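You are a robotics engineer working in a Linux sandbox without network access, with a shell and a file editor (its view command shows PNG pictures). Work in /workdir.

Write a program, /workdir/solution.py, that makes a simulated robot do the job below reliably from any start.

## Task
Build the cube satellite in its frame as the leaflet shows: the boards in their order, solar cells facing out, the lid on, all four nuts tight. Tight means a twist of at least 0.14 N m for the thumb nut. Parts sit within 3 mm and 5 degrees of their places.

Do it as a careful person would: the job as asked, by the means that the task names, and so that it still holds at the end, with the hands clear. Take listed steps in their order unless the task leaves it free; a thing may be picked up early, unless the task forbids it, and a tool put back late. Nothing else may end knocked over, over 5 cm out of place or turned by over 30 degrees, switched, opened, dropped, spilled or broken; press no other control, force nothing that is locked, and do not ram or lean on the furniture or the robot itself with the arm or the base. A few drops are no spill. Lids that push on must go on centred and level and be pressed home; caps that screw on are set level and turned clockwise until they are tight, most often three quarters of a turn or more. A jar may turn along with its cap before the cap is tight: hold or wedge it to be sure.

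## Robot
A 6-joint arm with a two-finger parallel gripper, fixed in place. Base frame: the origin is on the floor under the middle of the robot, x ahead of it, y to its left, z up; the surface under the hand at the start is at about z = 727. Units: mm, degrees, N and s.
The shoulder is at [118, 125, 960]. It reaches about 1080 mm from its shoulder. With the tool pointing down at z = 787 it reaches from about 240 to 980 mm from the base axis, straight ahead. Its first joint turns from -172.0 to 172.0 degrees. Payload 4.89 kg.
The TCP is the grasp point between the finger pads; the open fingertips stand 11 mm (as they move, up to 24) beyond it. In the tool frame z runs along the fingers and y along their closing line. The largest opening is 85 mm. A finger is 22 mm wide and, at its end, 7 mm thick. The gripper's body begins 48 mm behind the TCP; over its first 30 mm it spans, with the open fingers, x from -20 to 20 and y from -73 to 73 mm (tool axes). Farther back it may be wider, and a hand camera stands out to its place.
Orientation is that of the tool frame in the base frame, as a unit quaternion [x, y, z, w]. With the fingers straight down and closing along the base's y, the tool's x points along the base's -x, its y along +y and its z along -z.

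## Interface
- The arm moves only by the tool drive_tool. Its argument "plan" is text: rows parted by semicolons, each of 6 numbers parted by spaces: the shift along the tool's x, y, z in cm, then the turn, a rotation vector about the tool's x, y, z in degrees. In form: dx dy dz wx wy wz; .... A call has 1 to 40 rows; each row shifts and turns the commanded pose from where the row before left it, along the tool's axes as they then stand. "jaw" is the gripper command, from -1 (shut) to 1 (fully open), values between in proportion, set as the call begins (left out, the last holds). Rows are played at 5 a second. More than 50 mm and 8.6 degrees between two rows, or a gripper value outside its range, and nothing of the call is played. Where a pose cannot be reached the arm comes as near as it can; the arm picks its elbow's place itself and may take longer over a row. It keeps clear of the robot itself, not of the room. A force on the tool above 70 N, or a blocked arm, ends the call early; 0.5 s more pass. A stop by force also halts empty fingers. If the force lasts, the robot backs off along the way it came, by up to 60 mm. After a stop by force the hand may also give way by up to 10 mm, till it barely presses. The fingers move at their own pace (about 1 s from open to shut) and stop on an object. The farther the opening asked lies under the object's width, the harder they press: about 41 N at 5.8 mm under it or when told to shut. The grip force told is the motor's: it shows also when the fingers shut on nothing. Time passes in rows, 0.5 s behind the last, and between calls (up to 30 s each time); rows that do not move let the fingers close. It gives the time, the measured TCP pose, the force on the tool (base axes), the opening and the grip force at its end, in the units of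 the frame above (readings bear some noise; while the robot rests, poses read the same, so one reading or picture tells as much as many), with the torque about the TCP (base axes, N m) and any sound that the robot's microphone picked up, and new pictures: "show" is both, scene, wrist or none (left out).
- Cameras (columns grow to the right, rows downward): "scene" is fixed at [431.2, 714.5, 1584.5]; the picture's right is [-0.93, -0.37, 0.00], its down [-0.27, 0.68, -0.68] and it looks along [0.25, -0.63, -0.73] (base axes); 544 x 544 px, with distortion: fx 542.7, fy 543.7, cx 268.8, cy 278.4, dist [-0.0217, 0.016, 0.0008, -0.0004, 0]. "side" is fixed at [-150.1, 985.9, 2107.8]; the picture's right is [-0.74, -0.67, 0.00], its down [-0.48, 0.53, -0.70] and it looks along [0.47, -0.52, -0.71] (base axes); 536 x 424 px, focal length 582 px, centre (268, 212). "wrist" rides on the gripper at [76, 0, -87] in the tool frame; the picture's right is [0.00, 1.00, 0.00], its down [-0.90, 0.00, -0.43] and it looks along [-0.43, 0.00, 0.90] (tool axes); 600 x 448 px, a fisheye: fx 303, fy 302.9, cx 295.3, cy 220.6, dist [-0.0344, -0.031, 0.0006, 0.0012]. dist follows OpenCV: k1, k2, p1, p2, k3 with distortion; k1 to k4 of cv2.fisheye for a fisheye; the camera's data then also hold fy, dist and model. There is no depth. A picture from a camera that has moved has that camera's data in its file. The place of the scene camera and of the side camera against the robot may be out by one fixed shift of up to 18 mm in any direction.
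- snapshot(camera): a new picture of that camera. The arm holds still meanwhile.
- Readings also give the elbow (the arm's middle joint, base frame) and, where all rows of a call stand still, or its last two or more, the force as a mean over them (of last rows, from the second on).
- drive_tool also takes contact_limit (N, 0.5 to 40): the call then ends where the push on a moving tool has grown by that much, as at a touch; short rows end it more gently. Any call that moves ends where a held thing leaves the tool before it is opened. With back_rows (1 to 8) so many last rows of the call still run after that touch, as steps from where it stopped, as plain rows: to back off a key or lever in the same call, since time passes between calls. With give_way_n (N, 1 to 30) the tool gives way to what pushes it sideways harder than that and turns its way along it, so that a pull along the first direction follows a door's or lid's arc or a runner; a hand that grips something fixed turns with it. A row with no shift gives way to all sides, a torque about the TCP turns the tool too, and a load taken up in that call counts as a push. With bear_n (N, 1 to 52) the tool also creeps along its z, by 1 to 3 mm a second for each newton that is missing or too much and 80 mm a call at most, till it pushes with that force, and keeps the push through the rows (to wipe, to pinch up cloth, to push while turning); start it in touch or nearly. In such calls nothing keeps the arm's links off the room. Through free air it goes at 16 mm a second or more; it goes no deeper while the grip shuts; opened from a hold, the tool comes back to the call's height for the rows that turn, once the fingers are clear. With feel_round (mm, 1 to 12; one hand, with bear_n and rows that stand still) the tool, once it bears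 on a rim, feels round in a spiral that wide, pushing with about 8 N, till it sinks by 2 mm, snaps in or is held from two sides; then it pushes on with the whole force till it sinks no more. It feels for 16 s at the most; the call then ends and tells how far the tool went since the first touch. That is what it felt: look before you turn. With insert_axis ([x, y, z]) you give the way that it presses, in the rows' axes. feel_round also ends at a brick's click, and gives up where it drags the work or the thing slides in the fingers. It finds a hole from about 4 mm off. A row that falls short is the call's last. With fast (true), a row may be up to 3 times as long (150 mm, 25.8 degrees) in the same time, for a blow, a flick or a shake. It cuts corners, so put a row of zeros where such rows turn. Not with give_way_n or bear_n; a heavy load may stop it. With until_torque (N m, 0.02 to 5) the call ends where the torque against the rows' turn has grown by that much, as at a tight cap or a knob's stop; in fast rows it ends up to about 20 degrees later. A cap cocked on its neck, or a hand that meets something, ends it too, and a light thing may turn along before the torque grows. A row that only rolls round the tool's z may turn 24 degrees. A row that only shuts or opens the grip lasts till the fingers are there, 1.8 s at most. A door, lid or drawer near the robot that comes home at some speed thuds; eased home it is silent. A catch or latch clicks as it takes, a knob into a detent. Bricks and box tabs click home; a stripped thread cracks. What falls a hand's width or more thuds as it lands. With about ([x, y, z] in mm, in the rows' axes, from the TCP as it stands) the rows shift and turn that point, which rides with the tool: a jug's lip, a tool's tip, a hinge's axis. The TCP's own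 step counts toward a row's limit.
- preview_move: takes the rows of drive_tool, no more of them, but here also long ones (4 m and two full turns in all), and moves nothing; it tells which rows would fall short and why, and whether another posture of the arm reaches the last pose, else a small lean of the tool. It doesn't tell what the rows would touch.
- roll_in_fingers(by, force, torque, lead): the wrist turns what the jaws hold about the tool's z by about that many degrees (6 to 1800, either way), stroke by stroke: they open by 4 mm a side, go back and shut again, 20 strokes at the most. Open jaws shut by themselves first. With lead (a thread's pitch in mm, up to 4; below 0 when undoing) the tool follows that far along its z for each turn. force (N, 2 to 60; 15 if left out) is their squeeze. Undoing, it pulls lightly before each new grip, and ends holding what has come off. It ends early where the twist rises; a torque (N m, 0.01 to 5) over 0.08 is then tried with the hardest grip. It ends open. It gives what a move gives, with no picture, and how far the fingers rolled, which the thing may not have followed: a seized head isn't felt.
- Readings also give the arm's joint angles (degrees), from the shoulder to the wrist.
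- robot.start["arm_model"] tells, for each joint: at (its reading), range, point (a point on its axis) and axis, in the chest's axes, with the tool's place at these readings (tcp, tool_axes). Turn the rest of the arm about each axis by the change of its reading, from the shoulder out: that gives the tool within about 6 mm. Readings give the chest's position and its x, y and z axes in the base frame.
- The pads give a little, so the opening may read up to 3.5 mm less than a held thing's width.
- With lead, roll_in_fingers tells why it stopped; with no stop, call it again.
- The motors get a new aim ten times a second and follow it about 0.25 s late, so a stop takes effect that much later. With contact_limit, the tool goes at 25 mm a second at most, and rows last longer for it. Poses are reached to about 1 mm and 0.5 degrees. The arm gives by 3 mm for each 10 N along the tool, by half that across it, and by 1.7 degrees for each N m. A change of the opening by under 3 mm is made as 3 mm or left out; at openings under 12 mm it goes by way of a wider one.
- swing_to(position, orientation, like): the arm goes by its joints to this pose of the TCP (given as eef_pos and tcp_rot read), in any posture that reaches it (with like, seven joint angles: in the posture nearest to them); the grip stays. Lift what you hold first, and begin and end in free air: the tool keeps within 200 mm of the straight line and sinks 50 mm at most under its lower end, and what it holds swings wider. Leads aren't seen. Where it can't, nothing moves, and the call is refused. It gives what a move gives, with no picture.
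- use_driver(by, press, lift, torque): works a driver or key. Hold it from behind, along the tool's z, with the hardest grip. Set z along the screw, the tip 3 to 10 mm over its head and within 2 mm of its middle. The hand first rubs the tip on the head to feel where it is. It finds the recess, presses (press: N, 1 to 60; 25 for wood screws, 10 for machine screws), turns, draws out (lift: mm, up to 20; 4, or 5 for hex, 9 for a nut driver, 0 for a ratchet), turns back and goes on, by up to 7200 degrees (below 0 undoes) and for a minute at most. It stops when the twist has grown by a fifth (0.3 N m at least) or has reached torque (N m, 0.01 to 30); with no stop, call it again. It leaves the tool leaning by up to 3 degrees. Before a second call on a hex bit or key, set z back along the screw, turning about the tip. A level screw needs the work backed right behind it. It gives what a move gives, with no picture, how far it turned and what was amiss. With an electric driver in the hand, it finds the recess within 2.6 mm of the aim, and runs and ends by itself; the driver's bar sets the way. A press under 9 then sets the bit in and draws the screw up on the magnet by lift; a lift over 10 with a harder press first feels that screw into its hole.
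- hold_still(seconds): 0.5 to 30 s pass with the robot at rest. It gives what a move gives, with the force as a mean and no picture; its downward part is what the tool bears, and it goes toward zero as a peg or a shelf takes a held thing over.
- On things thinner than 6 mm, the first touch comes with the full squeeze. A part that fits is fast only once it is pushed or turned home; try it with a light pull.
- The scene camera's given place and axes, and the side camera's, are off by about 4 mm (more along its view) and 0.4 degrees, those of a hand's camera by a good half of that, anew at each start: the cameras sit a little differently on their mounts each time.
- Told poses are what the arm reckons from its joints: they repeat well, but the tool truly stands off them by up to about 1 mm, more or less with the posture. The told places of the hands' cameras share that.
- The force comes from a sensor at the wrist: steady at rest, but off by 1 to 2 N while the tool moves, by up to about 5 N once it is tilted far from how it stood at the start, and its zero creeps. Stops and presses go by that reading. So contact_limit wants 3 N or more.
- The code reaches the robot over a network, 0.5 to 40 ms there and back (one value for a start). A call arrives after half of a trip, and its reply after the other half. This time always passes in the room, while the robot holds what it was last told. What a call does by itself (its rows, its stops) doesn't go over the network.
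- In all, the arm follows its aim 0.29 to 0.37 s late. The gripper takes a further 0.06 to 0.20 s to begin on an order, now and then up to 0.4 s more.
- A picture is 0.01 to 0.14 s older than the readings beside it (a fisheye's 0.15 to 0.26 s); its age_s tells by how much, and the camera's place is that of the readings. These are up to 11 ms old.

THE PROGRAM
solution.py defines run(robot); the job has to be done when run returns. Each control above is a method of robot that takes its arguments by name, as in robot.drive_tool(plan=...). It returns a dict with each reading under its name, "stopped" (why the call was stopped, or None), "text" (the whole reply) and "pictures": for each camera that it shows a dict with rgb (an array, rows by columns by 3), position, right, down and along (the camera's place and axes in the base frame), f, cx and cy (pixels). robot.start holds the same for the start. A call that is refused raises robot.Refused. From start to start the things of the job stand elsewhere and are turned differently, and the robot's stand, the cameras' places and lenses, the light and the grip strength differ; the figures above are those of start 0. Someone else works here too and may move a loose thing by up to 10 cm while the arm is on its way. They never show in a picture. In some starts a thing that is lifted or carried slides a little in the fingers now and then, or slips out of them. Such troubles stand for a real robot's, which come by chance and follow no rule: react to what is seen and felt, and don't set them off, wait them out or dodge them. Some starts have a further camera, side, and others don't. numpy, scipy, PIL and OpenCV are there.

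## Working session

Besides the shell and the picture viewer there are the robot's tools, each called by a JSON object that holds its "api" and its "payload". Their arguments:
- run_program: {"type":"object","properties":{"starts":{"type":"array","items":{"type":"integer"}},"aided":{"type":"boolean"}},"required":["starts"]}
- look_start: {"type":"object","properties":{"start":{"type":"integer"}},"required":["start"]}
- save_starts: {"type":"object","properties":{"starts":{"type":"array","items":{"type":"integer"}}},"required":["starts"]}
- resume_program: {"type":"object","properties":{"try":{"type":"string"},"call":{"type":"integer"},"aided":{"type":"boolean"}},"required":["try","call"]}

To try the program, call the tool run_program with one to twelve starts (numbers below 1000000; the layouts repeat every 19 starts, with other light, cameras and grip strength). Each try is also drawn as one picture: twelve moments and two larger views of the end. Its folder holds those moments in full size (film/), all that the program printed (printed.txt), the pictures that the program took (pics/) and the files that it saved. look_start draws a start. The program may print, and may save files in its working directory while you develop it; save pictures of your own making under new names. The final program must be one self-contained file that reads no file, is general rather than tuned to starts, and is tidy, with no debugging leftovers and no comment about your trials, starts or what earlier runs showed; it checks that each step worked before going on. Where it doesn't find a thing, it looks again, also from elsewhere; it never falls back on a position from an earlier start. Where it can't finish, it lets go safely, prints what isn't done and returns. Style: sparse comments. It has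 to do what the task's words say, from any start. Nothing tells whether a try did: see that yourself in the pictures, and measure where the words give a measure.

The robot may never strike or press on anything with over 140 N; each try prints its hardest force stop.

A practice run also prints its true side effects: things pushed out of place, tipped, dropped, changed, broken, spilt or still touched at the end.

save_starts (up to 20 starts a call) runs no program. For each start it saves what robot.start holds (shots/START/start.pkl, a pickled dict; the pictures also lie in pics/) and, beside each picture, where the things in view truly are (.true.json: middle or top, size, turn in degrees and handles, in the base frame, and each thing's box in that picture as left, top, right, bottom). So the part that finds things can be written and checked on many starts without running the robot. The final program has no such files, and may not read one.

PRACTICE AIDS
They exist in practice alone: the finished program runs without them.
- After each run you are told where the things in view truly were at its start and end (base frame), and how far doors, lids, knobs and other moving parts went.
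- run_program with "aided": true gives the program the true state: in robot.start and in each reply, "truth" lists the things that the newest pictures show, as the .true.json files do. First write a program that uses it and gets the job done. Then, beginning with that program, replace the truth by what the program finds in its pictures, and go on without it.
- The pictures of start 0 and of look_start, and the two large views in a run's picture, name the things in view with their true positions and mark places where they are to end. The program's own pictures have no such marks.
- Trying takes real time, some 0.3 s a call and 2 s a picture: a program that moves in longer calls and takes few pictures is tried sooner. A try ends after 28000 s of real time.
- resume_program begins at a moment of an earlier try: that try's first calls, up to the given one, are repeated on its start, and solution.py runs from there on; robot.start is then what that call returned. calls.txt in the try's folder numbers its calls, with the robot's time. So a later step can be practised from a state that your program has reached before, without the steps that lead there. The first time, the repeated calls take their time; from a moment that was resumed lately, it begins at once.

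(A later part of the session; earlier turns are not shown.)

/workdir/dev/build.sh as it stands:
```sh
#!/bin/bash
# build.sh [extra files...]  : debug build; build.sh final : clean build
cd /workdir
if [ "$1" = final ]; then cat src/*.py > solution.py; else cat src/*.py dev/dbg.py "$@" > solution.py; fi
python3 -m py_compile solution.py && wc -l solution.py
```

```bash
cd /workdir && cat src/d_fit.py src/e_frame.py
```

```text
# A round spot's radius, that of its surround, and whether it is dark.
HOLE, SCREW, NUT_HOLE = (3.0, 4.8, True), (1.8, 3.2, True), (3.2, 6.5, True)


def ramp(x, low, high):
    return np.clip((x - low) / (high - low), 0, 1)


def tinted(view, tint):
    """How much of a colour each pixel has, set against the mat."""
    levels = np.log((cv2.GaussianBlur(view.rgb, (0, 0), 0.7) + 6) / (view.mat + 6)).astype(np.float32)
    return tint(*np.moveaxis(levels, -1, 0))


def rectangle(half_x, half_y, z=0.0, count=9):
    """Points of an outline and their outward normals."""
    t = np.linspace(-0.88, 0.88, count)[:, None]
    normals = np.repeat([[1.0, 0, 0], [-1, 0, 0], [0, 1, 0], [0, -1, 0]], count, axis=0)
    points = (normals + np.tile(t, (4, 1)) * np.cross(UP, normals)) * [half_x, half_y, 0] + UP * z
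    return points, normals


def joined(*outlines):
    return tuple(np.concatenate(part) for part in zip(*outlines))


def placed(outline, pose):
    return pose(outline[0]), outline[1] @ pose.R.T


def spread(pose, reach, step, yaws=(0,)):
    """Positions and rotations round a pose."""
    places = pose(grid(reach, step).reshape(-1, 3))
    turns = np.array([pose.R @ turn(UP * yaw) for yaw in yaws])
    return np.repeat(places, len(turns), axis=0), np.tile(turns, (len(places), 1, 1))


def best_outline(view, image, outline, poses, gaps, contrast):
    """The pose at which the image is most clearly higher inside the outline than outside."""
    points, normals = outline
    sides = np.concatenate([points + side * gap * normals for side in (-1, 1) for gap in gaps])
    pixels = view.project(np.einsum('nij,kj->nki', poses[1], sides) + poses[0][:, None])
    inner, outer = np.split(lookup(image, pixels), 2, axis=1)
    seen = np.minimum(*np.split(lookup(view.clear, pixels), 2, axis=1))
    scores = (np.tanh((inner - outer) / contrast) * seen).sum(1) / np.maximum(seen.sum(1), 0.7 * seen.shape[1])
    i = scores.argmax()
    return scores[i], Pose(poses[0][i], poses[1][i])


def summits(values, size, count):
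    """Cells of the highest local maxima of a map."""
    cells = np.argwhere((values == ndimage.maximum_filter(values, size)) & (values > 0))
    return [tuple(c) for c in sorted(cells, key=lambda c: -values[tuple(c)])[:count]]


def ring_mean(image, inner, outer, step):
    radius = norm(grid(outer, step))
    zone = ((radius >= inner) & (radius <= outer)).astype(np.float32)
    return cv2.filter2D(image.astype(np.float32), -1, zone / zone.sum())


def spot_map(view, pose, reach, radius, rim, dark, step=0.25):
    """How well each place round a pose matches a round spot: a dark one, or any that differs from its surround."""
    picture = view.plan(pose, reach + rim, step)
    picture = -picture.mean(-1) if dark else norm(picture - np.median(picture, axis=(0, 1)))
    distance = norm(grid(rim, step))
    pattern = cv2.GaussianBlur((distance < radius).astype(np.float32), (0, 0), 0.7 / step)
    scores = cv2.matchTemplate(picture, pattern, cv2.TM_CCOEFF_NORMED, mask=(distance < rim).astype(np.float32))
    return np.nan_to_num(scores, posinf=0, neginf=0) * view.sees(pose.p)


def find_spot(view, pose, reach, shape):
    """The pixel of a round spot near a pose."""
    scores = spot_map(view, pose, reach, *shape)
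    i, j = np.unravel_index(scores.argmax(), scores.shape)
    if scores[i, j] < 0.75 or not (0 < i < len(scores) - 1 and 0 < j < len(scores) - 1):
        return None
    fine = [0.5 * (a - c) / (a - 2 * b + c - 1e-9) for a, b, c in (scores[i - 1:i + 2, j], scores[i, j - 1:j + 2])]
    return view.project(pose(np.r_[(np.add([i, j], fine) - len(scores) // 2) * 0.25, 0]))


def match_holes(view, pose, holes, reach):
    """How many holes show when a pose is shifted to fit them best, and that shift."""
    maps = [spot_map(view, pose @ Pose(hole), reach, *HOLE, step=0.5) for hole in holes]
    scores = sum(ndimage.maximum_filter(ramp(m, 0.55, 0.85), 3) + 0.1 * m for m in maps)
    cell = np.unravel_index(scores.argmax(), scores.shape)
    return scores[cell], Pose(grid(reach, 0.5)[cell])


def find_edges(view, pose, outline, reach):
    """Outline points with the pixel and the direction of the sharpest change across each."""
    points, normals = outline
    t = np.linspace(-reach - 1, reach + 1, 41)
    across = points[:, None] + t[:, None] * normals[:, None]
    along = np.cross(UP, normals)[:, None]
    colours = sum(view.sample(pose(across + a * along)) for a in (-1.5, -0.75, 0, 0.75, 1.5)) / 5
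    change = norm(ndimage.gaussian_filter1d(colours, 0.5 / (t[1] - t[0]), axis=1, order=1)) / (t[1] - t[0])
    k = np.clip((change * (1 - 0.3 * np.abs(t / reach))).argmax(1), 1, len(t) - 2)
    a, b, c = (change[np.arange(len(k)), k + d] for d in (-1, 0, 1))
    shift = t[k] + (t[1] - t[0]) * np.clip(0.5 * (a - c) / (a - 2 * b + c - 1e-9), -1, 1)
    found = points + shift[:, None] * normals
    pixels = view.project(pose(found))
    direction = view.project(pose(found + along[:, 0])) - pixels
    direction = direction[:, ::-1] * [1, -1] / norm(direction)[:, None]
    good = (b > 4) & (np.abs(shift) < reach) & view.sees(pose(points))
    return points[good], pixels[good], direction[good]


def refine(views, pose, outline, holes, freedom, reaches, shape=HOLE):
    """Fits a pose to edges and holes. Gives it with the share of edges and the number of holes that agree."""
    def misses(x):
        moved = pose.nudged(x * freedom)
        return (np.concatenate([((view.project(moved(points)) - pixels) * across).sum(1) / 0.6
                                for view, (points, pixels, across) in zip(views, edges)]),
                np.reshape([(view.project(moved(hole)) - pixel) / 0.25 for view, hole, pixel in spots if pixel is not None], (-1, 2)))

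    x = np.zeros(6)
    for reach in reaches:
        start = pose.nudged(x * freedom)
        edges = [find_edges(view, start, outline, reach) for view in views]
        spots = [(view, hole, find_spot(view, start @ Pose(hole), reach, shape)) for view in views for hole in holes]
        x = least_squares(lambda x: np.concatenate([*misses(x), x], axis=None), x, loss='soft_l1' if reach > 2 else 'cauchy', f_scale=1.5).x
    of_edges, of_holes = misses(x)
    pose = pose.nudged(x * freedom)
    share = (np.abs(of_edges) < 2).sum() / max(1, sum(view.sees(pose(outline[0])).sum() for view in views))
    return pose, share, (norm(of_holes) < 5).sum()


def facing(views, pose):
    """The views that see the side of a plane to which its z points."""
    return [view for view in views if pose.inverse()(view.camera.p)[2] > 0.3 * norm(view.camera.p - pose.p)]


def sphere(count):
    """Rotations that spread the z axis evenly, from up to down."""
    k = np.arange(count) + 0.5
    tilts, headings = np.degrees(np.arccos(1 - 2 * k / count)), k * np.pi * (3 - 5 ** 0.5)
    return turn(np.c_[np.cos(headings), np.sin(headings), 0 * k] * tilts[:, None])


def shell(inside, outside):
    """Points with the weights that tell a shape from what surrounds it."""
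    return np.r_[inside, outside], np.r_[np.full(len(inside), 1 / len(inside)), np.full(len(outside), -0.7 / len(outside))]


class Cloud:
    """How surely each point of a block of the room shows a part's colour in all views that see it."""

    def __init__(self, views, kind, low, high, step):
        self.low, self.step = low, step
        self.points = np.stack(np.meshgrid(*(np.arange(a, b + step, step) for a, b in zip(low, high)), indexing='ij'), -1)
        seen = np.array([view.sees(self.points) for view in views])
        shares = np.array([lookup(tinted(view, kind.likeness), view.project(self.points)) for view in views])
        self.witnesses = seen.sum(0)
        self.values = (((shares * seen).sum(0) + 0.3) / (self.witnesses + 0.5)) ** 3

    def fill(self, boxes, margin, value):
        for box in boxes:
            corners = (box.points() - self.low + [[[-margin]], [[margin]]]).reshape(-1, 3) / self.step
            near = tuple(slice(max(0, int(a)), max(0, int(b) + 2)) for a, b in zip(corners.min(0), corners.max(0)))
            self.values[near][box.distances(self.points[near]) < margin] = value

    def blurred(self, blur):
        return ndimage.gaussian_filter(self.values, blur / self.step)

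    def match(self, kind, middle):
        """The pose of a part's core that encloses the cloud best, with its score."""
        def best(R, p):
            cells = (points @ np.swapaxes(R, -1, -2) + p[..., None, :] - self.low) / self.step
            scores = ndimage.map_coordinates(values, np.moveaxis(cells, -1, 0), order=1) @ weights
            order = np.argsort(-scores.max(1))[:keep]
            return (a[order, scores.argmax(1)[order]] for a in (R, p, scores))

        points, weights = kind.shell
        random = np.random.default_rng(0)
        places = middle + 0.24 * kind.half * np.array(list(itertools.product(range(-2, 3), repeat=3)))
        values, keep = self.blurred(0.12 * kind.half), 60
        R, p, scores = best(np.repeat(kind.rotations[:, None], len(places), axis=1), np.tile(places, (len(kind.rotations), 1, 1)))
        for blur, keep in zip((0.1, 0.08, 0.06, 0.04, 0.03, 0.02), (40, 24, 12, 6, 3, 1)):
            values = self.blurred(blur * kind.half)
            for size in blur * 0.7 ** np.arange(4):
                jolts = random.normal(size=(len(p), 40, 6)) * size * (np.arange(40) > 0)[:, None]
                tips = turn(np.degrees(jolts[..., 3:]).reshape(-1, 3)).reshape(-1, 40, 3, 3)
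                R, p, scores = best(tips @ R[:, None], p[:, None] + 0.7 * kind.half * jolts[..., :3])
        return scores[0], Pose(p[0], R[0])


# Frame axes: x from the FRONT side to the connector, z up from the table.
SCREWS = np.array([[x, y, 15.0] for x in (-71, 71) for y in (-71, 71)])
RODS = np.array([[30.0, 30, 0], [-30, -24, 0], [30, -30, 0], [-30, 24, 0]])
POST_TOP, ROD_TOP, THREAD_PITCH = 106, 123, 0.8


def table_below(view, z, step):
    return level(view.camera.p * [1, 1, 0] + UP * z)(grid(1.2 * (view.camera.p[2] - z), step))


def find_frame(view, table):
    """Rough pose of the frame: a pale floor on a dark plate that has writing on one side."""
    pale = np.log(view.rgb.min(-1) + 8)
    places = table_below(view, table + 12, 4)
    below = lookup(pale, view.project(places))
    floor, plate, mat = (ring_mean(below, a, b, 4) for a, b in ((0, 45), (62, 80), (110, 125)))
    likeness = np.minimum(floor - plate, 2 * (mat - plate)) * (ring_mean(view.sees(places), 0, 80, 4) > 0.9)
    points, normals = rectangle(80, 80, 8, 6)
    outline = joined(rectangle(50.5, 50.5, 16, 12), (points, -normals))
    tries = [best_outline(view, pale, outline, spread(level([*places[cell][:2], table]), 30, 5, range(-45, 45, 5)), (3, 7), 0.15)
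             for cell in summits(likeness, 15, 5)]
    score, pose = max(tries, key=lambda t: t[0], default=(0, None))
    if score < 0.45:
        return None
    pose = best_outline(view, pale, outline, spread(pose, 7, 1, range(-6, 7)), (1.5, 4), 0.3)[1]
    label = np.array([[x, y, 8.0] for x in range(-72, -58) for y in range(-22, 23)])
    sides = [pose.nudged([0, 0, 0, 0, 0, a]) for a in (0, 90, 180, 270)]
    return max(sides, key=lambda side: np.percentile(view.sample(side(label))[:, 0], 85))


def calibrate(views, frame, seat):
    """Fits the frame's pose and the camera's seat on the hand to the screws seen in all views."""
    def unpack(x):
        return frame.nudged([x[0], x[1], x[2], 0, 0, x[3]]), seat.nudged(x[4:])

    def errors(x):
        pose, mount = unpack(x)
        misses = [view.project(pose(screw), view.tool @ mount) - pixel for view, screw, pixel in seen]
        return np.r_[np.ravel(misses), x[4:] / [12, 12, 12, 1, 1, 1]]

    x = np.zeros(10)
    for reach, scale in ((9, 2.0), (3, 0.5), (1.5, 0.4)):
        pose, mount = unpack(x)
        seen = []
        for view in views:
            view.camera = view.tool @ mount
            pixels = [find_spot(view, pose @ Pose(screw), reach, SCREW) for screw in SCREWS]
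            seen += [(view, screw, pixel) for screw, pixel in zip(SCREWS, pixels) if pixel is not None]
        if len(seen) < 12:
            return None
        x = least_squares(errors, x, loss='cauchy', f_scale=scale).x
    misses = norm(errors(x)[:-6].reshape(-1, 2))
    return unpack(x) if (misses < 0.8).sum() >= 14 else None
```

```bash
cd /workdir && cat src/f_parts.py; cat dev/collect.py dev/mode.py dev/load.py
```

```text
def mat_colour(view, frame):
    points = np.concatenate([rectangle(half, half, 0, 30)[0][30:] for half in (100, 120, 140)])
    return np.median(view.sample(frame(points))[view.sees(frame(points))], axis=0)


def violet(r, g, b):
    """The blue of the cells and the battery, also under glare."""
    return ramp(b - g + 0.7 * np.clip(r - g, -0.1, 0.1), 0.07, 0.16)


def square_shell(half):
    rim, field, beyond = (rectangle(h, h, 0, count)[0] for h, count in ((half - 2.5, 7), (0.6 * half, 3), (half + 3.5, 7)))
    return shell(np.r_[rim, field], beyond)


def sides_of(core):
    """The eight ways in which a square can lie in the same place."""
    return [core.nudged([0, 0, 0, flip, 0, 0]).nudged([0, 0, 0, 0, 0, yaw]) for flip in (0, 180) for yaw in (0, 90, 180, 270)]


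def slanted(p, yaw=0.0, slant=0.0, beyond=0.0):
    """Fingertips turned about their closing line, some way beyond a point."""
    return hand_at(p, yaw).nudged([0, 0, 0, 0, slant, 0]) @ Pose(UP * beyond)


class Grip:
    """A way to take a part: to fit it at once, or to put it down at a tilt, rest, and take it anew."""

    def __init__(self, tips, width, opening, rest=None, cost=0.0):
        self.hand = tips @ Pose(-UP * tip_length(width))
        self.width, self.opening, self.rest = width, opening, rest
        self.cost = cost if rest is None else cost + 30 + 2 * rest


class Part:
    """A part's axes stand at the middle of its foot; those of its core lie in its flat side, if it has one."""
    count, mouth, rest, least_score = 1, ROD_TOP, 0, 0.28
    turns = [Pose()]
    rotations = np.array([R @ turn(UP * yaw) for R in sphere(140)[:70] for yaw in range(0, 90, 18)])

    def box(self, pose):
        return Box(pose, self.half, self.half, self.height)

    def solids(self, pose):
        return [self.box(pose)]

    def lowest(self, pose):
        return self.box(pose).points()[:, 2].min()

    def attitude(self, held, rest):
        """The most upright hand that sets the held part down on the origin at a tilt."""
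        lean = lean_of(DOWN @ (held @ self.core).R[:, 2])
        hand = hand_at([0, 0, 0]).tipped(lean * (rest / max(norm(lean), 1e-6) - 1))
        return hand.shifted(-np.r_[(hand @ held @ self.core).p[:2], self.lowest(hand @ held)])

    def usable(self, grips):
        """The grips that leave the hand over the table when the part is put down."""
        def clear(grip):
            hand = np.concatenate(hand_pieces(round(grip.width)) + hand_pieces(round(grip.opening)))
            return self.attitude(grip.hand.inverse(), grip.rest)(hand)[:, 2].min() > 0.5
        return [grip for grip in grips if grip.rest is None or clear(grip)]

    def viewpoint(self, pose, yaw):
        return hand_at(pose.p + UP * 165, yaw)


class Plate(Part):
    """A flat square part with the four keyed holes and a block on top to take it by."""

    def __init__(self, name, tint, half, top, height, block, tips, seat):
        self.name, self.tint, self.half, self.top, self.height, self.seat = name, tint, half, top, height, seat
        self.thickness = 4 if half > 42 else 2
        self.core = Pose(UP * (top - self.thickness / 2))
        self.holes, self.shell = RODS + UP * top, square_shell(half)
        self.square = rectangle(half, half, top, 8)
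        points, normals = rectangle(half, half, top, 14)
        board = half < 42
        covered = (normals[:, 0] > 0) | (normals[:, 0] == 0) & (block > 60)
        keep = ~(covered & (np.abs(np.cross(points, normals)[:, 2]) < 24) & board)
        self.edges = points[keep], normals[keep]
        grips = [Grip(slanted(UP * tips), block, block + 18)]
        for yaw in (0, 180, 90, -90):
            if not (board and yaw % 180):
                grips += [Grip(slanted(UP * (tips + abs(slant) / 5), yaw, slant), block, block + 18, 0, abs(slant) / 2)
                          for slant in range(-30, 31, 6)]
            if board:
                grips += [Grip(slanted(self.core.p, yaw, side * slant, 3 + 8 * abs(np.cos(np.radians(slant)))), 78, 85, rest, 30)
                          for side in (-1, 1) for slant, rest in BOARD_SLANTS]
            else:
                edge = level(UP * top / 2, yaw) @ Pose(R=turn([90, 0, 0]))
                grips += [Grip(edge @ slanted([x, 0, half - 18], flip, slant), top, 24, 35, abs(x) / 5)
                          for x in (-30, 0, 30) for flip in (0, 180) for slant in range(-45, 46, 15)]
        self.grips = self.usable(grips)

    def solids(self, pose):
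        return [Box(pose, self.half, self.half, self.top), Box(pose, 13, 13, self.height)] if self is LID else [self.box(pose)]

    def likeness(self, r, g, b):
        return violet(r, g, b) if self is BATTERY else ramp(self.tint(r, g, b), *(0.18, 0.3) if self is LID else (0.08, 0.22))

    def resolve(self, views, core):
        """The pose of the part from that of its flat side, or None."""
        options = []
        for side in sides_of(core):
            pose = side @ self.core.inverse()
            above, below = facing(views, side), facing(views, side.nudged([0, 0, 0, 180, 0, 0]))
            faces = [(above, self.holes, 0), (below, RODS, self.thickness)]
            score = sum(match_holes(view, pose, holes, 7)[0] for seeing, holes, _ in faces for view in seeing)
            if self is LID:
                block = pose(UP * self.height)
                score += sum((0.5 - lookup(tinted(view, self.likeness), view.project(block))) * view.sees(block) for view in above)
            options.append((score, pose, max(faces, key=lambda face: len(face[0]))))
        _, pose, (views, holes, depth) = max(options, key=lambda option: option[0])
        if not views:
            return None
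        pose, share, count = refine(views, pose, placed(self.edges, Pose(-UP * depth)), holes, FREE, (5, 3, 2, 1.5))
        return pose if share > 0.3 and count >= 3 else None

    def sightings(self, view, table):
        """Rough places of what has the part's colour and shape, with a score."""
        image = tinted(view, self.tint)
        places = table_below(view, table + self.top, 4)
        amount = np.clip(lookup(image * view.clear, view.project(places)), 0, 0.5)
        likeness = ring_mean(amount, 22, self.half, 4) - ring_mean(amount, 1.45 * self.half, 1.9 * self.half, 4)
        found = []
        for cell in summits(likeness - 0.04, 15, 3):
            poses = spread(level([*places[cell][:2], table]), 16, 4, range(0, 90, 6))
            found.append(best_outline(view, image, self.square, poses, (3, 6), 0.15))
        return [(score, pose) for score, pose in found if score > 0.4]

    def locate(self, view, near, reach):
        """The pose of the part if it lies near a place, else None."""
        image = tinted(view, self.tint)
        score, pose = best_outline(view, image, self.square, spread(near, reach, 3, range(0, 90, 5)), (3, 6), 0.15)
        if score < 0.4:
            return None
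        pose = best_outline(view, image, self.square, spread(pose, 3, 1, range(-4, 5)), (1.5,), 0.3)[1]
        pose = refine([view], pose, self.square, [], ON_TABLE, (2.5,))[0]
        sides = sorted(((*match_holes(view, side, self.holes, 7), side) for side in sides_of(pose)[:4]), key=lambda t: -t[0])
        score, shift, side = sides[0]
        if score < max(2.7, sides[1][0] + 0.6):
            return None
        pose, share, holes = refine([view], side @ shift, self.edges, self.holes, ON_TABLE, (2, 1.5))
        return level(pose.p, pose.yaw) if holes >= 3 and share > 0.4 else None

    def in_hand(self, view, expected):
        """Where the held part sits in the tool's axes, or None if it isn't made out."""
        points, normals = rectangle(self.half, self.half, self.top, 22)
        front = points[:, 0] < (-18 if self is BATTERY else 12)
        fits = [refine([view], (view.tool @ expected).raised(-sag), (points[front], normals[front]), self.holes[[1, 3]],
                       IN_FINGERS, (3, 2, 1.2), (*HOLE[:2], self is not LID)) for sag in (0, 3, 6, 10)]
        pose, share, holes = max(fits, key=lambda fit: fit[1] + 0.2 * fit[2])
        if share + 0.2 * holes < 0.75:
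            return None
        pose = view.tool.inverse() @ pose
        slide = pose.p - expected.p
        return pose if slide[2] > 1.2 or abs(slide[0]) > 1.2 else expected


def darkness(view):
    return -np.log(cv2.GaussianBlur(view.rgb.mean(-1), (0, 0), 0.7) + 6)


def circle(radius, z):
    normals = np.array([turn(UP * a)[:, 0] for a in range(0, 360, 20)])
    return radius * normals + UP * z, normals


class Nut(Part):
    name, half, height, seat = 'thumb nut', 9.5, 22, 110
    count, least_score = 4, 0.47
    core = Pose(UP * 11)
    turns = [Pose(R=turn(UP * yaw)) for yaw in range(0, 360, 15)]
    rotations = sphere(60)

    def __init__(self):
        self.shell = shell(self.surface(-1), self.surface(1.5))
        grips = [Grip(slanted(UP * 10), 19, 36), Grip(slanted(UP * 19, 0, 179), 19, 36, 179)]
        for side in (-1, 1):
            grips += [Grip(slanted(UP * 10.5, 0, side * slant), 19, 36, 0, slant / 3) for slant in (8, 16, 24, 35, 45, 55)]
            grips += [Grip(slanted(UP * 15, 0, side * slant, 4), 19, 36, 90) for slant in (70, 90, 110)]
            grips += [Grip(slanted(UP * 12.5, 0, side * slant), 19, 36, 90) for slant in (125, 135)]
            grips += [Grip(self.core @ Pose(R=turn([90 * side, 0, 0])) @ slanted([0, 0, -4]), 22, 38, 90, 10)]
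        self.grips = self.usable(grips)

    @staticmethod
    def surface(gap):
        rings = [(9.5 + gap, z) for z in (-3 - gap, 1.5, 6.5, 11 + gap)] + [(6 + gap, -7), (6 + gap, -11 - gap)]
        ends = [circle(4, z)[0][::4] for z in (-11 - gap, 11 + gap)]
        return np.concatenate([circle(*ring)[0][k % 2::2] for k, ring in enumerate(rings)] + ends)

    def likeness(self, r, g, b):
        mat = np.median(np.r_[0, b[(np.abs(r - b) < 0.08) & (np.abs(g - b) < 0.05) & (b > -0.6)]]).astype(np.float32)
        return ramp(4.5 * np.minimum(g - b, 0.03) - np.max([r - 0.1, g, b], axis=0) + mat, 0.4, 0.75)

    def resolve(self, views, core):
        """The pose of the nut from its rough one, made exact by the hole if it stands on an end."""
        tilt = min((0, 90, 180), key=lambda tilt: abs(tilt - core.tilt))
        if abs(tilt - core.tilt) < 20:
            core = core.tipped(lean_of(core.R[:, 2]) * (tilt / max(core.tilt, 1e-6) - 1))
            spots = [(view, find_spot(view, level(core.p + UP * 11), 4, NUT_HOLE if tilt == 0 else HOLE)) for view in views]
            spots = [spot for spot in spots if spot[1] is not None]
            if tilt != 90 and len(spots) > 1:
                top = least_squares(lambda x: np.ravel([view.project(x) - pixel for view, pixel in spots]), core.p + UP * 11, loss='soft_l1').x
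                core = Pose(top - UP * 11, core.R)
        return core @ self.core.inverse()

    def sightings(self, view, table):
        image = darkness(view)
        places = table_below(view, table + 15, 2.5)
        below = lookup(image, view.project(places))
        steep = norm(places - view.camera.p) < 1.3 * (view.camera.p[2] - table)
        likeness = (ring_mean(below, 0, 7, 2.5) - ring_mean(below, 16, 22, 2.5)) * view.sees(places) * steep
        found = []
        for cell in summits(likeness - 0.2, 9, 12):
            poses = spread(level([*places[cell][:2], table]), 4, 1)
            score, pose = best_outline(view, image, circle(11, 15), poses, (5, 8), 0.3)
            around = lookup(image, view.project(pose(circle(21, 15)[0])))
            if score > 0.6 and np.subtract(*np.percentile(around, [70, 20])) < 0.25:
                found.append((score, pose))
        return found

    def locate(self, view, near, reach):
        """The place of an upright nut: a black hole in a dark disc."""
        image = darkness(view)
        pose = best_outline(view, image, circle(9.5, 22), spread(near, reach, 1.5), (3.5,), 0.2)[1]
        pixel = find_spot(view, pose.raised(22), 6, NUT_HOLE)
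        if pixel is None:
            return None
        shift = least_squares(lambda x: view.project(pose([*x, 22])) - pixel, [0, 0]).x
        pose = level(pose([*shift, 0]))
        points, normals = circle(9.5, 22)
        far = normals @ (pose.p - view.camera.p) > 0
        score = best_outline(view, image, (points[far], normals[far]), spread(pose, 0, 1), (2,), 0.15)[0]
        return pose if score > 0.6 else None


BOARD_SLANTS = (0, 0), (15, 0), (30, 0), (45, 0), (55, 0), (75, 20), (90, 35), (110, 55), (120, 65), (130, 72), (179, 179)
BATTERY = Plate('battery board', lambda r, g, b: b - g, 39, 24, 44, 65, 29, 16)
COMPUTER = Plate('computer board', lambda r, g, b: g - np.maximum(r, b), 39, 24, 40, 38, 27, 40)
RADIO = Plate('radio board', lambda r, g, b: r - np.maximum(g, b) - np.abs(g - b), 39, 24, 39, 40, 27, 64)
LID = Plate('lid', lambda r, g, b: np.minimum(r, g) - b, 51, 4, 17, 25, 6, 106)
NUT = Nut()
ON_TABLE = np.array([20, 20, 0.01, 0.01, 0.01, 20])
FREE = np.array([20, 20, 20, 20, 20, 20])
IN_FINGERS = np.array([6, 0.2, 8, 0.03, 8, 0.2])

# Panel axes: x along its width, y out of the cells, z up from its foot.
FACE = Pose([0, 1.5, 44.5], turn([-90, 0, 0]))
RACK_PITCH = 46.7


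def cell_outline(depth):
    """The edges of a panel's cells, down to a depth under their top, in the axes of its face."""
    sides = [([side * 37.5, y - 37, 0], [side, 0, 0]) for side in (-1, 1) for y in np.arange(9, depth, 4)]
    top = [([x, -37, 0], [0, -1, 0]) for x in range(-24, 25, 8)]
    return tuple(np.array(part, float) for part in zip(*sides, *top))


def blue(r, g, b):
    return b - r


def find_rack(view, table):
    """A score and the middle of the row of four panels."""
    image = tinted(view, blue)
    places = table_below(view, table + 70, 5)
    likeness = ring_mean(np.clip(lookup(image * view.clear, view.project(places)) - 0.5, 0, 0.5), 0, 80, 5)
    row = joined(*(placed(cell_outline(22), FACE.shifted([0, k * RACK_PITCH, 0])) for k in (-1.5, -0.5, 0.5, 1.5)))
    best = 0, None
    for cell in summits(likeness - 0.03, 25, 2):
        near = level([*places[cell][:2], table + 5])
        facing = heading(view.camera.p - near.p) - 90
        pose = best_outline(view, image, row, spread(near, 48, 4, facing + np.arange(-72, 73, 6)), (4,), 0.5)[1]
        found = best_outline(view, image, row, spread(pose, 4, 1, range(-4, 5)), (2, 4), 0.5)
        best = max(best, found, key=lambda t: t[0])
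    return best


class Panel(Part):
    name, half, height, seat = 'solar panel', 43, 89, 16
    count, mouth, rest, least_score = 4, POST_TOP, 35, 0.47
    core = FACE.nudged([0, 0, -1.5, 0, 0, 0])
    turns = [Pose(), Pose(UP * 89, turn([0, 180, 0]))]
    shell = square_shell(43.7)

    def __init__(self):
        spots = [(0, 54, 0)] + [(x, z, slant) for x in range(-30, 31, 10) for z in (64, 73) for slant in range(-45, 46, 15)]
        grips = [Grip(slanted([x, 0, z], flip, slant), 3, 24, None, z - 54 + abs(x) / 2 + abs(slant) / 3)
                 for x, z, slant in spots for flip in (0, 180)]
        for yaw, z in ((0, 28), (90, 27), (-90, 27)):
            edge = Pose(self.core.p, turn([0, yaw, 0]))
            grips += [Grip(edge @ slanted([x, 0, z], flip, slant), 3, 24, self.rest, abs(x) / 5)
                      for x in (-28, 0, 28) for flip in (0, 180) for slant in range(-45, 46, 15)]
        self.grips = self.usable(grips)

    def box(self, pose):
        return Box(pose, self.half, 1.5, self.height)

    def viewpoint(self, pose, yaw):
        return pose @ hand_at([0, 20, 130], -90)

    def likeness(self, r, g, b):
        return np.maximum(ramp(r - b, 0.06, 0.16) * ramp(r - b, 0.8, 0.6) * ramp(r, -0.6, -0.4), violet(r, g, b))

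    def resolve(self, views, core):
        """The pose of the panel from that of its outline: which side has the cells, and which is the longer."""
        def cells(side):
            return sum((lookup(tinted(view, violet), view.project(side(field))) - 0.4) @ view.sees(side(field)) for view in facing(views, side))

        field = rectangle(22, 22, 0, 4)[0]
        core = max(sides_of(core)[::4], key=cells)
        fits = []
        for side in sides_of(core)[:2]:
            seeing = facing(views, side)
            if len(seeing) >= len(views) / 2:
                points, normals = rectangle(37.5, 37.5, 1.5, 12)
                keep = np.abs(np.cross(points, normals)[:, 2]) < 28
                side, share, _ = refine(seeing, side, (points[keep], normals[keep]), [], FREE, (5, 3, 1.5))
                line = side([[x, 0, 1.5] for x in range(-30, 31, 5) if x])
                fits.append((sum((0.5 - lookup(tinted(view, violet), view.project(line))) @ view.sees(line) for view in seeing), share, side))
            else:
                side, share, _ = refine(views, side, rectangle(43.6, 44.7, 0, 12), [], FREE, (4, 2.5, 1.5))
                fits.append((share, share, side))
        _, share, core = max(fits, key=lambda fit: fit[0])
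        return core @ self.core.inverse() if share > 0.35 else None

    def locate(self, view, near, reach):
        """The pose of a panel that stands near a place with its cells toward the camera, or None."""
        image = tinted(view, blue)
        outline = cell_outline(55)
        score, pose = best_outline(view, image, placed(outline, FACE), spread(near, reach + 8, 1.5, (-3, 0, 3)), (1.5, 3), 0.5)
        if score < 0.6:
            return None
        face, share, _ = refine([view], pose @ FACE, outline, [], np.array([10, 0.3, 10, 1, 2, 0.5]), (2, 1.5))
        pose = face @ FACE.inverse()
        return level(pose(UP * 78), pose.yaw).raised(-78) if share > 0.7 else None


PANEL = Panel()
LEAFLET_LEAN = turn([0, 37, 0])


def find_leaflet(view, frame):
    """A score and the middle of the lower edge of the leaflet that leans behind the frame."""
    image = tinted(view, lambda r, g, b: r - b)
    foot = [([0, y, 0], [0, 0, -1]) for y in range(-190, 191, 20)]
    ends = [([0, 200 * side, z], [0, side, 0]) for side in (-1, 1) for z in range(10, 80, 15)]
    outline = placed([np.array(part, float) for part in zip(*foot, *ends)], Pose(R=LEAFLET_LEAN))
    poses = spread(frame.nudged([120, 0, 0, 0, 0, 0]), 150, 6, range(-18, 19, 3))
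    behind = np.abs(frame.inverse()(poses[0])[:, 0] - 120) < 80
    return best_outline(view, image, outline, (poses[0][behind], poses[1][behind]), (4, 8), 0.12)
# practice only: lets parts go on purpose and photographs them
def run(robot):
    b = Builder(robot); arm, bench = b.arm, b.bench
    rng = np.random.default_rng(int(abs(np.sum(robot.start['pictures']['wrist']['rgb'][::7, ::7].astype(int)))))
    bench.find_frame(); bench.survey()
    steps = b.steps()
    drops = MODE(rng)
    for k, step in enumerate(steps[:max(drops) + 1]):
        kind, goal = (NUT, step[2]) if k >= 8 else step[2:]
        try:
            if k not in drops:
                step[1](*step[2:]); continue
            start = bench.leads[kind][0].p
            b.take(kind, goal)
            way = (start - goal.p) * [1, 1, 0]; far = norm(way); way /= far
            d = rng.choice([rng.uniform(3, 40), rng.uniform(40, 110), rng.uniform(110, max(120, far))], p=[.3, .45, .25])
            at = level(goal.p + way * d, goal.yaw + rng.normal() * d / 8).at_height(bench.table + (142 if d < 125 else rng.uniform(95, 140)))
            b.carry(at); b.release(14); print('DROP', kind.name, round(d))
        except Slipped:
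            print('SLIP', kind.name)
        except Trouble as e:
            print('TROUBLE', e); break
        arm.holding = False; b.kind = None
        place = arm.pose.p * [1, 1, 0] + UP * (bench.table + 20)
        arm.rise(bench.table + 240)
        n0 = N[0]; wide = bench.look_round(place, (220, 260)); n1 = N[0]
        arm.drive([STILL], show='both')
        known = [(p @ kd.core).p for kd, p in bench.fitted + bench.loose() if kd is kind]
        T = [t for t in arm.reply['truth'] + [t for v in range(0) for t in []] if kind.name in t['name'] and (kind.count == 1 or all(norm(t['centre'] - p) > 12 for p in known))]
        if not T: print('FELL', kind.name, 'not seen'); continue
        t = min(T, key=lambda t: norm((t['centre'] - place)[:2]))
        print('FELL', kind.name, (t['centre'] - bench.frame.p).round(), t['yaw'], t['tilt'])
        save_state(b, f'state{k}.pkl')
        rough = level(np.array(t['centre'], float)).raised(-kind.height / 2)
        bench.note(kind, rough, True)
        bench.look_round(np.array(t['centre']) + rng.normal(size=3) * kind.half / 6, (100, 135, 170, 210))
        pickle.dump(dict(kind=kind.name, truth=t, wide=range(n0 + 1, n1 + 1), close=range(n1 + 1, N[0] + 1), place=place), open(f'case{k}.pkl', 'wb'))
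        bench.leads[kind].remove(rough); bench.leads[kind].append(rough)
        if kind is PANEL: bench.leads[kind].pop(); bench.fitted.append((kind, rough))
        if t['foot_top_z'][1] > bench.table + 90 and norm((t['centre'] - bench.frame.p)[:2]) < 70 and kind is not NUT: bench.fixed.append(Box(bench.frame, 90, 90, t['foot_top_z'][1] - bench.table))
Builder.run_down = Builder.tighten = lambda *a: None
MODE = lambda rng: [8, 9, 10, 11]
import sys,pickle,os,glob
_src=''.join(open(f).read() for f in sorted(glob.glob('/workdir/src/*.py')))
exec(compile(_src,'SRC','exec'))
np.set_printoptions(suppress=True, precision=2, linewidth=200)
NOM=Pose([76,0,-87],Rotation.from_matrix([[0,-0.9027,-0.4303],[1,0,0],[0,-0.4303,0.9027]]).as_matrix())
def ld(f,seat=None):
    d=pickle.load(open(f if f.endswith('.pkl') else f+'.pkl','rb'))
    if 'o' in d: d.update(p=d['o']['eef_pos'],width=d['o']['grip_width'])
    if 'seat' in d: v=View(d['pic'],Pose(d['p'],d['R']),seat or Pose(*d['seat']),d['width'])
    else: v=View(d['pic'],Pose(d['p'],axes_of(d['pic'])@NOM.R.T),seat or NOM,d['width'])
    v.truth=d.get('truth'); v.mat=d.get('mat'); v.name=f.split('/')[-1].replace('.pkl',''); v.d=d
    return v
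def bgr(im): return np.clip(im,0,255).astype(np.uint8)[:,:,::-1].copy() if im.ndim==3 else cv2.cvtColor(np.clip(im,0,255).astype(np.uint8),cv2.COLOR_GRAY2BGR)
def sheet(ims,cols,out='/workdir/v/a.png',names=None,scale=1):
    ims=[cv2.resize(i,None,fx=scale,fy=scale,interpolation=cv2.INTER_AREA if scale<1 else cv2.INTER_CUBIC) if scale!=1 else i.copy() for i in ims]
    for i,n in zip(ims,names or []): cv2.putText(i,str(n),(3,12),0,0.42,(0,0,255),1)
    h=max(i.shape[0] for i in ims); w=max(i.shape[1] for i in ims)
    ims=[cv2.copyMakeBorder(i,0,h-i.shape[0]+2,0,w-i.shape[1]+2,0) for i in ims]
    while len(ims)%cols: ims.append(np.zeros_like(ims[0]))
    cv2.imwrite(out,np.vstack([np.hstack(ims[i:i+cols]) for i in range(0,len(ims),cols)]))
import lay as _lay
def frame_of(s): return _lay.frame(s%19)
def things(s): return _lay.truth(s%19)
CAL=pickle.load(open('/workdir/dev/cal.pkl','rb'))
def ldc(s,n): return ld(f'/workdir/ds/{s}/{n}',Pose(*CAL[s][2]))
def fpose(s): return level(CAL[s][0],CAL[s][1])
def gridded(v,pose,half,step,g=10):
    im=bgr(v.plan(pose,half,step)); ov=im.copy(); n=round(half/step)
    for t in range(-int(half//g)*g,int(half)+1,g):
        k=round(t/step)+n; c=(0,0,255) if t==0 else (0,200,0)
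        cv2.line(ov,(k,0),(k,2*n),c); cv2.line(ov,(0,k),(2*n,k),c)
    return cv2.addWeighted(im,.7,ov,.3,0)
```

```bash
cd /workdir && dev/build.sh
```

```text
1735 solution.py
```

{"api": "run_program", "payload": {"starts": [0,1,2,3,7,9], "aided": true}}

```text
start 0: the program ran to its end; ended at 1031 s after 579 calls; force stops 0; side effects: none; picture: runs/029_start0/film.png
truly, at the start (base frame, mm): battery board middle [793.0, 205.0, 749.0], turned 92.0 degrees; computer board middle [755.0, 470.0, 747.0], turned -34.0 degrees; radio board middle [597.0, 307.0, 746.0], turned -148.0 degrees; solar panel middle [735.0, -205.0, 776.0], turned -180.0 degrees; solar panel middle [735.0, -251.0, 776.0], turned -180.0 degrees; solar panel middle [735.0, -299.0, 776.0], turned 180.0 degrees; solar panel middle [735.0, -345.0, 776.0], turned -180.0 degrees; antenna lid middle [610.0, -39.0, 735.0], turned -123.0 degrees; thumb nut middle [739.0, 305.0, 738.0], turned 60.0 degrees; thumb nut middle [630.0, 96.0, 738.0], turned 106.0 degrees; thumb nut middle [636.0, 210.0, 738.0], turned -179.0 degrees; thumb nut middle [784.0, -90.0, 738.0], turned -90.0 degrees
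truly, at the end (base frame, mm): battery board middle [816.0, 70.0, 765.0], turned -90.0 degrees; computer board middle [816.0, 70.0, 787.0], turned -90.0 degrees; radio board middle [815.0, 70.0, 810.0], turned -90.0 degrees; solar panel middle [862.0, 70.0, 787.0], turned 90.0 degrees; solar panel middle [816.0, 116.0, 787.0], turned -180.0 degrees; solar panel middle [815.0, 24.0, 787.0], turned 0.0 degrees; solar panel middle [769.0, 70.0, 787.0], turned -90.0 degrees; antenna lid middle [815.0, 70.0, 841.0], turned -90.0 degrees; thumb nut middle [785.0, 94.0, 848.0], turned 20.0 degrees; thumb nut middle [785.0, 46.0, 848.0], turned 80.0 degrees; thumb nut middle [845.0, 100.0, 848.0], turned 160.0 degrees; thumb nut middle [845.0, 40.0, 848.0], turned -98.0 degrees; leaflet middle [1008.0, 77.0, 860.0], turned -87.0 degrees
Trouble: a part slipped out of the fingers.
The satellite is built.

start 1: the program ran to its end; ended at 981 s after 536 calls; force stops 0; side effects: none; picture: runs/029_start1/film.png
truly, at the start (base frame, mm): battery board middle [851.0, 287.0, 749.0], turned -40.0 degrees; computer board middle [828.0, 100.0, 747.0], turned 102.0 degrees; radio board middle [649.0, -80.0, 746.0], turned 1.0 degrees; solar panel middle [785.0, -305.0, 776.0], turned -180.0 degrees; solar panel middle [785.0, -351.0, 776.0], turned -180.0 degrees; solar panel middle [785.0, -399.0, 776.0], turned 180.0 degrees; solar panel middle [785.0, -445.0, 776.0], turned -180.0 degrees; antenna lid middle [815.0, -195.0, 735.0], turned -119.0 degrees; thumb nut middle [640.0, 132.0, 738.0], turned -72.0 degrees; thumb nut middle [914.0, 127.0, 738.0], turned 22.0 degrees; thumb nut middle [671.0, 195.0, 738.0], turned -134.0 degrees;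 thumb nut middle [733.0, -72.0, 738.0], turned 47.0 degrees
truly, at the end (base frame, mm): battery board middle [865.0, -30.0, 765.0], turned -90.0 degrees; computer board middle [865.0, -30.0, 787.0], turned -90.0 degrees; radio board middle [865.0, -30.0, 810.0], turned -90.0 degrees; solar panel middle [911.0, -30.0, 787.0], turned 90.0 degrees; solar panel middle [865.0, 17.0, 787.0], turned 180.0 degrees; solar panel middle [865.0, -77.0, 787.0], turned 0.0 degrees; solar panel middle [819.0, -30.0, 787.0], turned -90.0 degrees; antenna lid middle [865.0, -30.0, 841.0], turned -90.0 degrees; thumb nut middle [895.0, -60.0, 848.0], turned -93.0 degrees; thumb nut middle [835.0, -6.0, 848.0], turned 0.0 degrees; thumb nut middle [895.0, 0.0, 848.0], turned -152.0 degrees; thumb nut middle [835.0, -54.0, 848.0], turned 44.0 degrees; leaflet middle [1076.0, 5.0, 860.0], turned -84.0 degrees
The satellite is built.

start 2: the program ran to its end; ended at 1169 s after 653 calls; force stops 0; side effects: none; picture: runs/029_start2/film.png
truly, at the start (base frame, mm): battery board middle [744.0, 362.0, 749.0], turned -143.0 degrees; computer board middle [601.0, 146.0, 747.0], turned -12.0 degrees; radio board middle [835.0, 84.0, 746.0], turned -87.0 degrees; solar panel middle [735.0, -305.0, 776.0], turned -180.0 degrees; solar panel middle [735.0, -351.0, 776.0], turned -180.0 degrees; solar panel middle [735.0, -399.0, 776.0], turned 180.0 degrees; solar panel middle [735.0, -445.0, 776.0], turned -180.0 degrees; antenna lid middle [827.0, -211.0, 735.0], turned 149.0 degrees; thumb nut middle [619.0, -13.0, 738.0], turned 73.0 degrees; thumb nut middle [692.0, 182.0, 738.0], turned -134.0 degrees; thumb nut middle [747.0, 193.0, 738.0],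 turned 135.0 degrees; thumb nut middle [570.0, -135.0, 738.0], turned 166.0 degrees
truly, at the end (base frame, mm): battery board middle [815.0, -30.0, 765.0], turned -90.0 degrees; computer board middle [815.0, -30.0, 787.0], turned -90.0 degrees; radio board middle [815.0, -30.0, 810.0], turned -90.0 degrees; solar panel middle [861.0, -31.0, 787.0], turned 90.0 degrees; solar panel middle [815.0, 16.0, 787.0], turned -180.0 degrees; solar panel middle [815.0, -76.0, 787.0], turned 0.0 degrees; solar panel middle [768.0, -30.0, 787.0], turned -90.0 degrees; antenna lid middle [815.0, -30.0, 841.0], turned -90.0 degrees; thumb nut middle [845.0, 0.0, 848.0], turned 71.0 degrees; thumb nut middle [785.0, -54.0, 848.0], turned -164.0 degrees; thumb nut middle [785.0, -6.0, 848.0], turned 115.0 degrees; thumb nut middle [845.0, -60.0, 848.0], turned 148.0 degrees; leaflet middle [1042.0, 32.0, 860.0], turned -93.0 degrees
Trouble: a part slipped out of the fingers.
Trouble: the thumb nut is no longer where it was.
The satellite is built.

start 3: the program ran to its end; ended at 1065 s after 580 calls; force stops 0; side effects: none; picture: runs/029_start3/film.png
truly, at the start (base frame, mm): battery board middle [973.0, 321.0, 749.0], turned -38.0 degrees; computer board middle [843.0, 372.0, 747.0], turned 96.0 degrees; radio board middle [615.0, 247.0, 746.0], turned 130.0 degrees; solar panel middle [785.0, -205.0, 776.0], turned -180.0 degrees; solar panel middle [785.0, -251.0, 776.0], turned -180.0 degrees; solar panel middle [785.0, -299.0, 776.0], turned 180.0 degrees; solar panel middle [785.0, -345.0, 776.0], turned -180.0 degrees; antenna lid middle [664.0, -57.0, 735.0], turned -7.0 degrees; thumb nut middle [713.0, 293.0, 738.0], turned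 143.0 degrees; thumb nut middle [894.0, 210.0, 738.0], turned -119.0 degrees; thumb nut middle [706.0, 164.0, 738.0], turned 147.0 degrees; thumb nut middle [787.0, 190.0, 738.0], turned 145.0 degrees
truly, at the end (base frame, mm): battery board middle [865.0, 71.0, 765.0], turned -90.0 degrees; computer board middle [866.0, 70.0, 787.0], turned -90.0 degrees; radio board middle [866.0, 70.0, 810.0], turned -90.0 degrees; solar panel middle [911.0, 70.0, 787.0], turned 90.0 degrees; solar panel middle [866.0, 116.0, 787.0], turned -180.0 degrees; solar panel middle [865.0, 24.0, 787.0], turned 0.0 degrees; solar panel middle [818.0, 70.0, 787.0], turned -90.0 degrees; antenna lid middle [866.0, 70.0, 841.0], turned -90.0 degrees; thumb nut middle [895.0, 100.0, 848.0], turned 107.0 degrees; thumb nut middle [835.0, 94.0, 848.0], turned -145.0 degrees; thumb nut middle [835.0, 46.0, 848.0], turned 124.0 degrees; thumb nut middle [895.0, 40.0, 848.0], turned 120.0 degrees; leaflet middle [1075.0, -43.0, 860.0], turned -93.0 degrees
Trouble: a part slipped out of the fingers.
The satellite is built.

start 7: the program ran to its end; ended at 1008 s after 566 calls; force stops 0; side effects: none; picture: runs/029_start7/film.png
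truly, at the start (base frame, mm): battery board middle [895.0, 144.0, 749.0], turned 7.0 degrees; computer board middle [695.0, 219.0, 747.0], turned 82.0 degrees; radio board middle [613.0, -144.0, 746.0], turned 103.0 degrees; solar panel middle [785.0, -355.0, 776.0], turned -180.0 degrees; solar panel middle [785.0, -401.0, 776.0], turned -180.0 degrees; solar panel middle [785.0, -449.0, 776.0], turned 180.0 degrees; solar panel middle [785.0, -495.0, 776.0], turned -180.0 degrees; antenna lid middle [693.0, 37.0, 735.0], turned -41.0 degrees; thumb nut middle [933.0, 67.0, 738.0], turned -42.0 degrees; thumb nut middle [729.0, -256.0, 738.0], turned -93.0 degrees; thumb nut middle [733.0, -186.0, 738.0], turned -21.0 degrees; thumb nut middle [821.0, -238.0, 738.0], turned 122.0 degrees
truly, at the end (base frame, mm): battery board middle [865.0, -80.0, 765.0], turned -90.0 degrees; computer board middle [866.0, -80.0, 787.0], turned -90.0 degrees; radio board middle [865.0, -80.0, 810.0], turned -90.0 degrees; solar panel middle [912.0, -80.0, 787.0], turned 90.0 degrees; solar panel middle [866.0, -33.0, 787.0], turned -180.0 degrees; solar panel middle [866.0, -126.0, 787.0], turned 0.0 degrees; solar panel middle [818.0, -80.0, 787.0], turned -90.0 degrees; antenna lid middle [864.0, -80.0, 841.0], turned -90.0 degrees; thumb nut middle [835.0, -56.0, 848.0], turned -62.0 degrees; thumb nut middle [895.0, -110.0, 848.0], turned 152.0 degrees; thumb nut middle [895.0, -50.0, 848.0], turned -20.0 degrees; thumb nut middle [835.0, -104.0, 848.0], turned 132.0 degrees; leaflet middle [1092.0, -192.0, 860.0], turned -97.0 degrees
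Trouble: a part slipped out of the fingers.
The satellite is built.

start 9: the program ran to its end; ended at 441 s after 244 calls; force stops 0; side effects: none; picture: runs/029_start9/film.png
truly, at the start (base frame, mm): battery board middle [746.0, 345.0, 749.0], turned -116.0 degrees; computer board middle [602.0, 509.0, 747.0], turned -147.0 degrees; radio board middle [627.0, 235.0, 746.0], turned 90.0 degrees; solar panel middle [685.0, -155.0, 776.0], turned -180.0 degrees; solar panel middle [685.0, -201.0, 776.0], turned -180.0 degrees; solar panel middle [685.0, -249.0, 776.0], turned 180.0 degrees; solar panel middle [685.0, -295.0, 776.0], turned -180.0 degrees; antenna lid middle [672.0, -62.0, 735.0], turned -108.0 degrees; thumb nut middle [648.0, 42.0, 738.0], turned 33.0 degrees; thumb nut middle [700.0, 213.0, 738.0], turned -100.0 degrees; thumb nut middle [587.0, 138.0, 738.0], turned -18.0 degrees; thumb nut middle [551.0, -65.0, 738.0], turned 156.0 degrees
truly, at the end (base frame, mm): battery board middle [766.0, 120.0, 765.0], turned -90.0 degrees; computer board middle [766.0, 120.0, 787.0], turned -90.0 degrees; radio board middle [765.0, 121.0, 810.0], turned -90.0 degrees; solar panel middle [811.0, 120.0, 787.0], turned 90.0 degrees; solar panel middle [766.0, 166.0, 787.0], turned -180.0 degrees; solar panel middle [766.0, 74.0, 787.0], turned 0.0 degrees; solar panel middle [682.0, -296.0, 776.0], turned 180.0 degrees; antenna lid middle [672.0, -62.0, 735.0], turned -108.0 degrees; thumb nut middle [648.0, 42.0, 738.0], turned 33.0 degrees; thumb nut middle [700.0, 213.0, 738.0], turned -100.0 degrees; thumb nut middle [587.0, 138.0, 738.0], turned -18.0 degrees; thumb nut middle [551.0, -65.0, 738.0], turned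 156.0 degrees
Trouble: a part slipped out of the fingers.
Trouble: the arm was stopped on its way.
Trouble: the arm was stopped on its way.
Trouble: the arm was stopped on its way.
Trouble: the arm was stopped on its way.
Trouble: the arm was stopped on its way.
Trouble: the arm was stopped on its way.
Trouble: the arm was stopped on its way.
Trouble: the arm was stopped on its way.
Trouble: the arm was stopped on its way.
Stopped: a step went wrong too often. Not done: front panel, lid, nut 1, nut 2, nut 3, nut 4.
```

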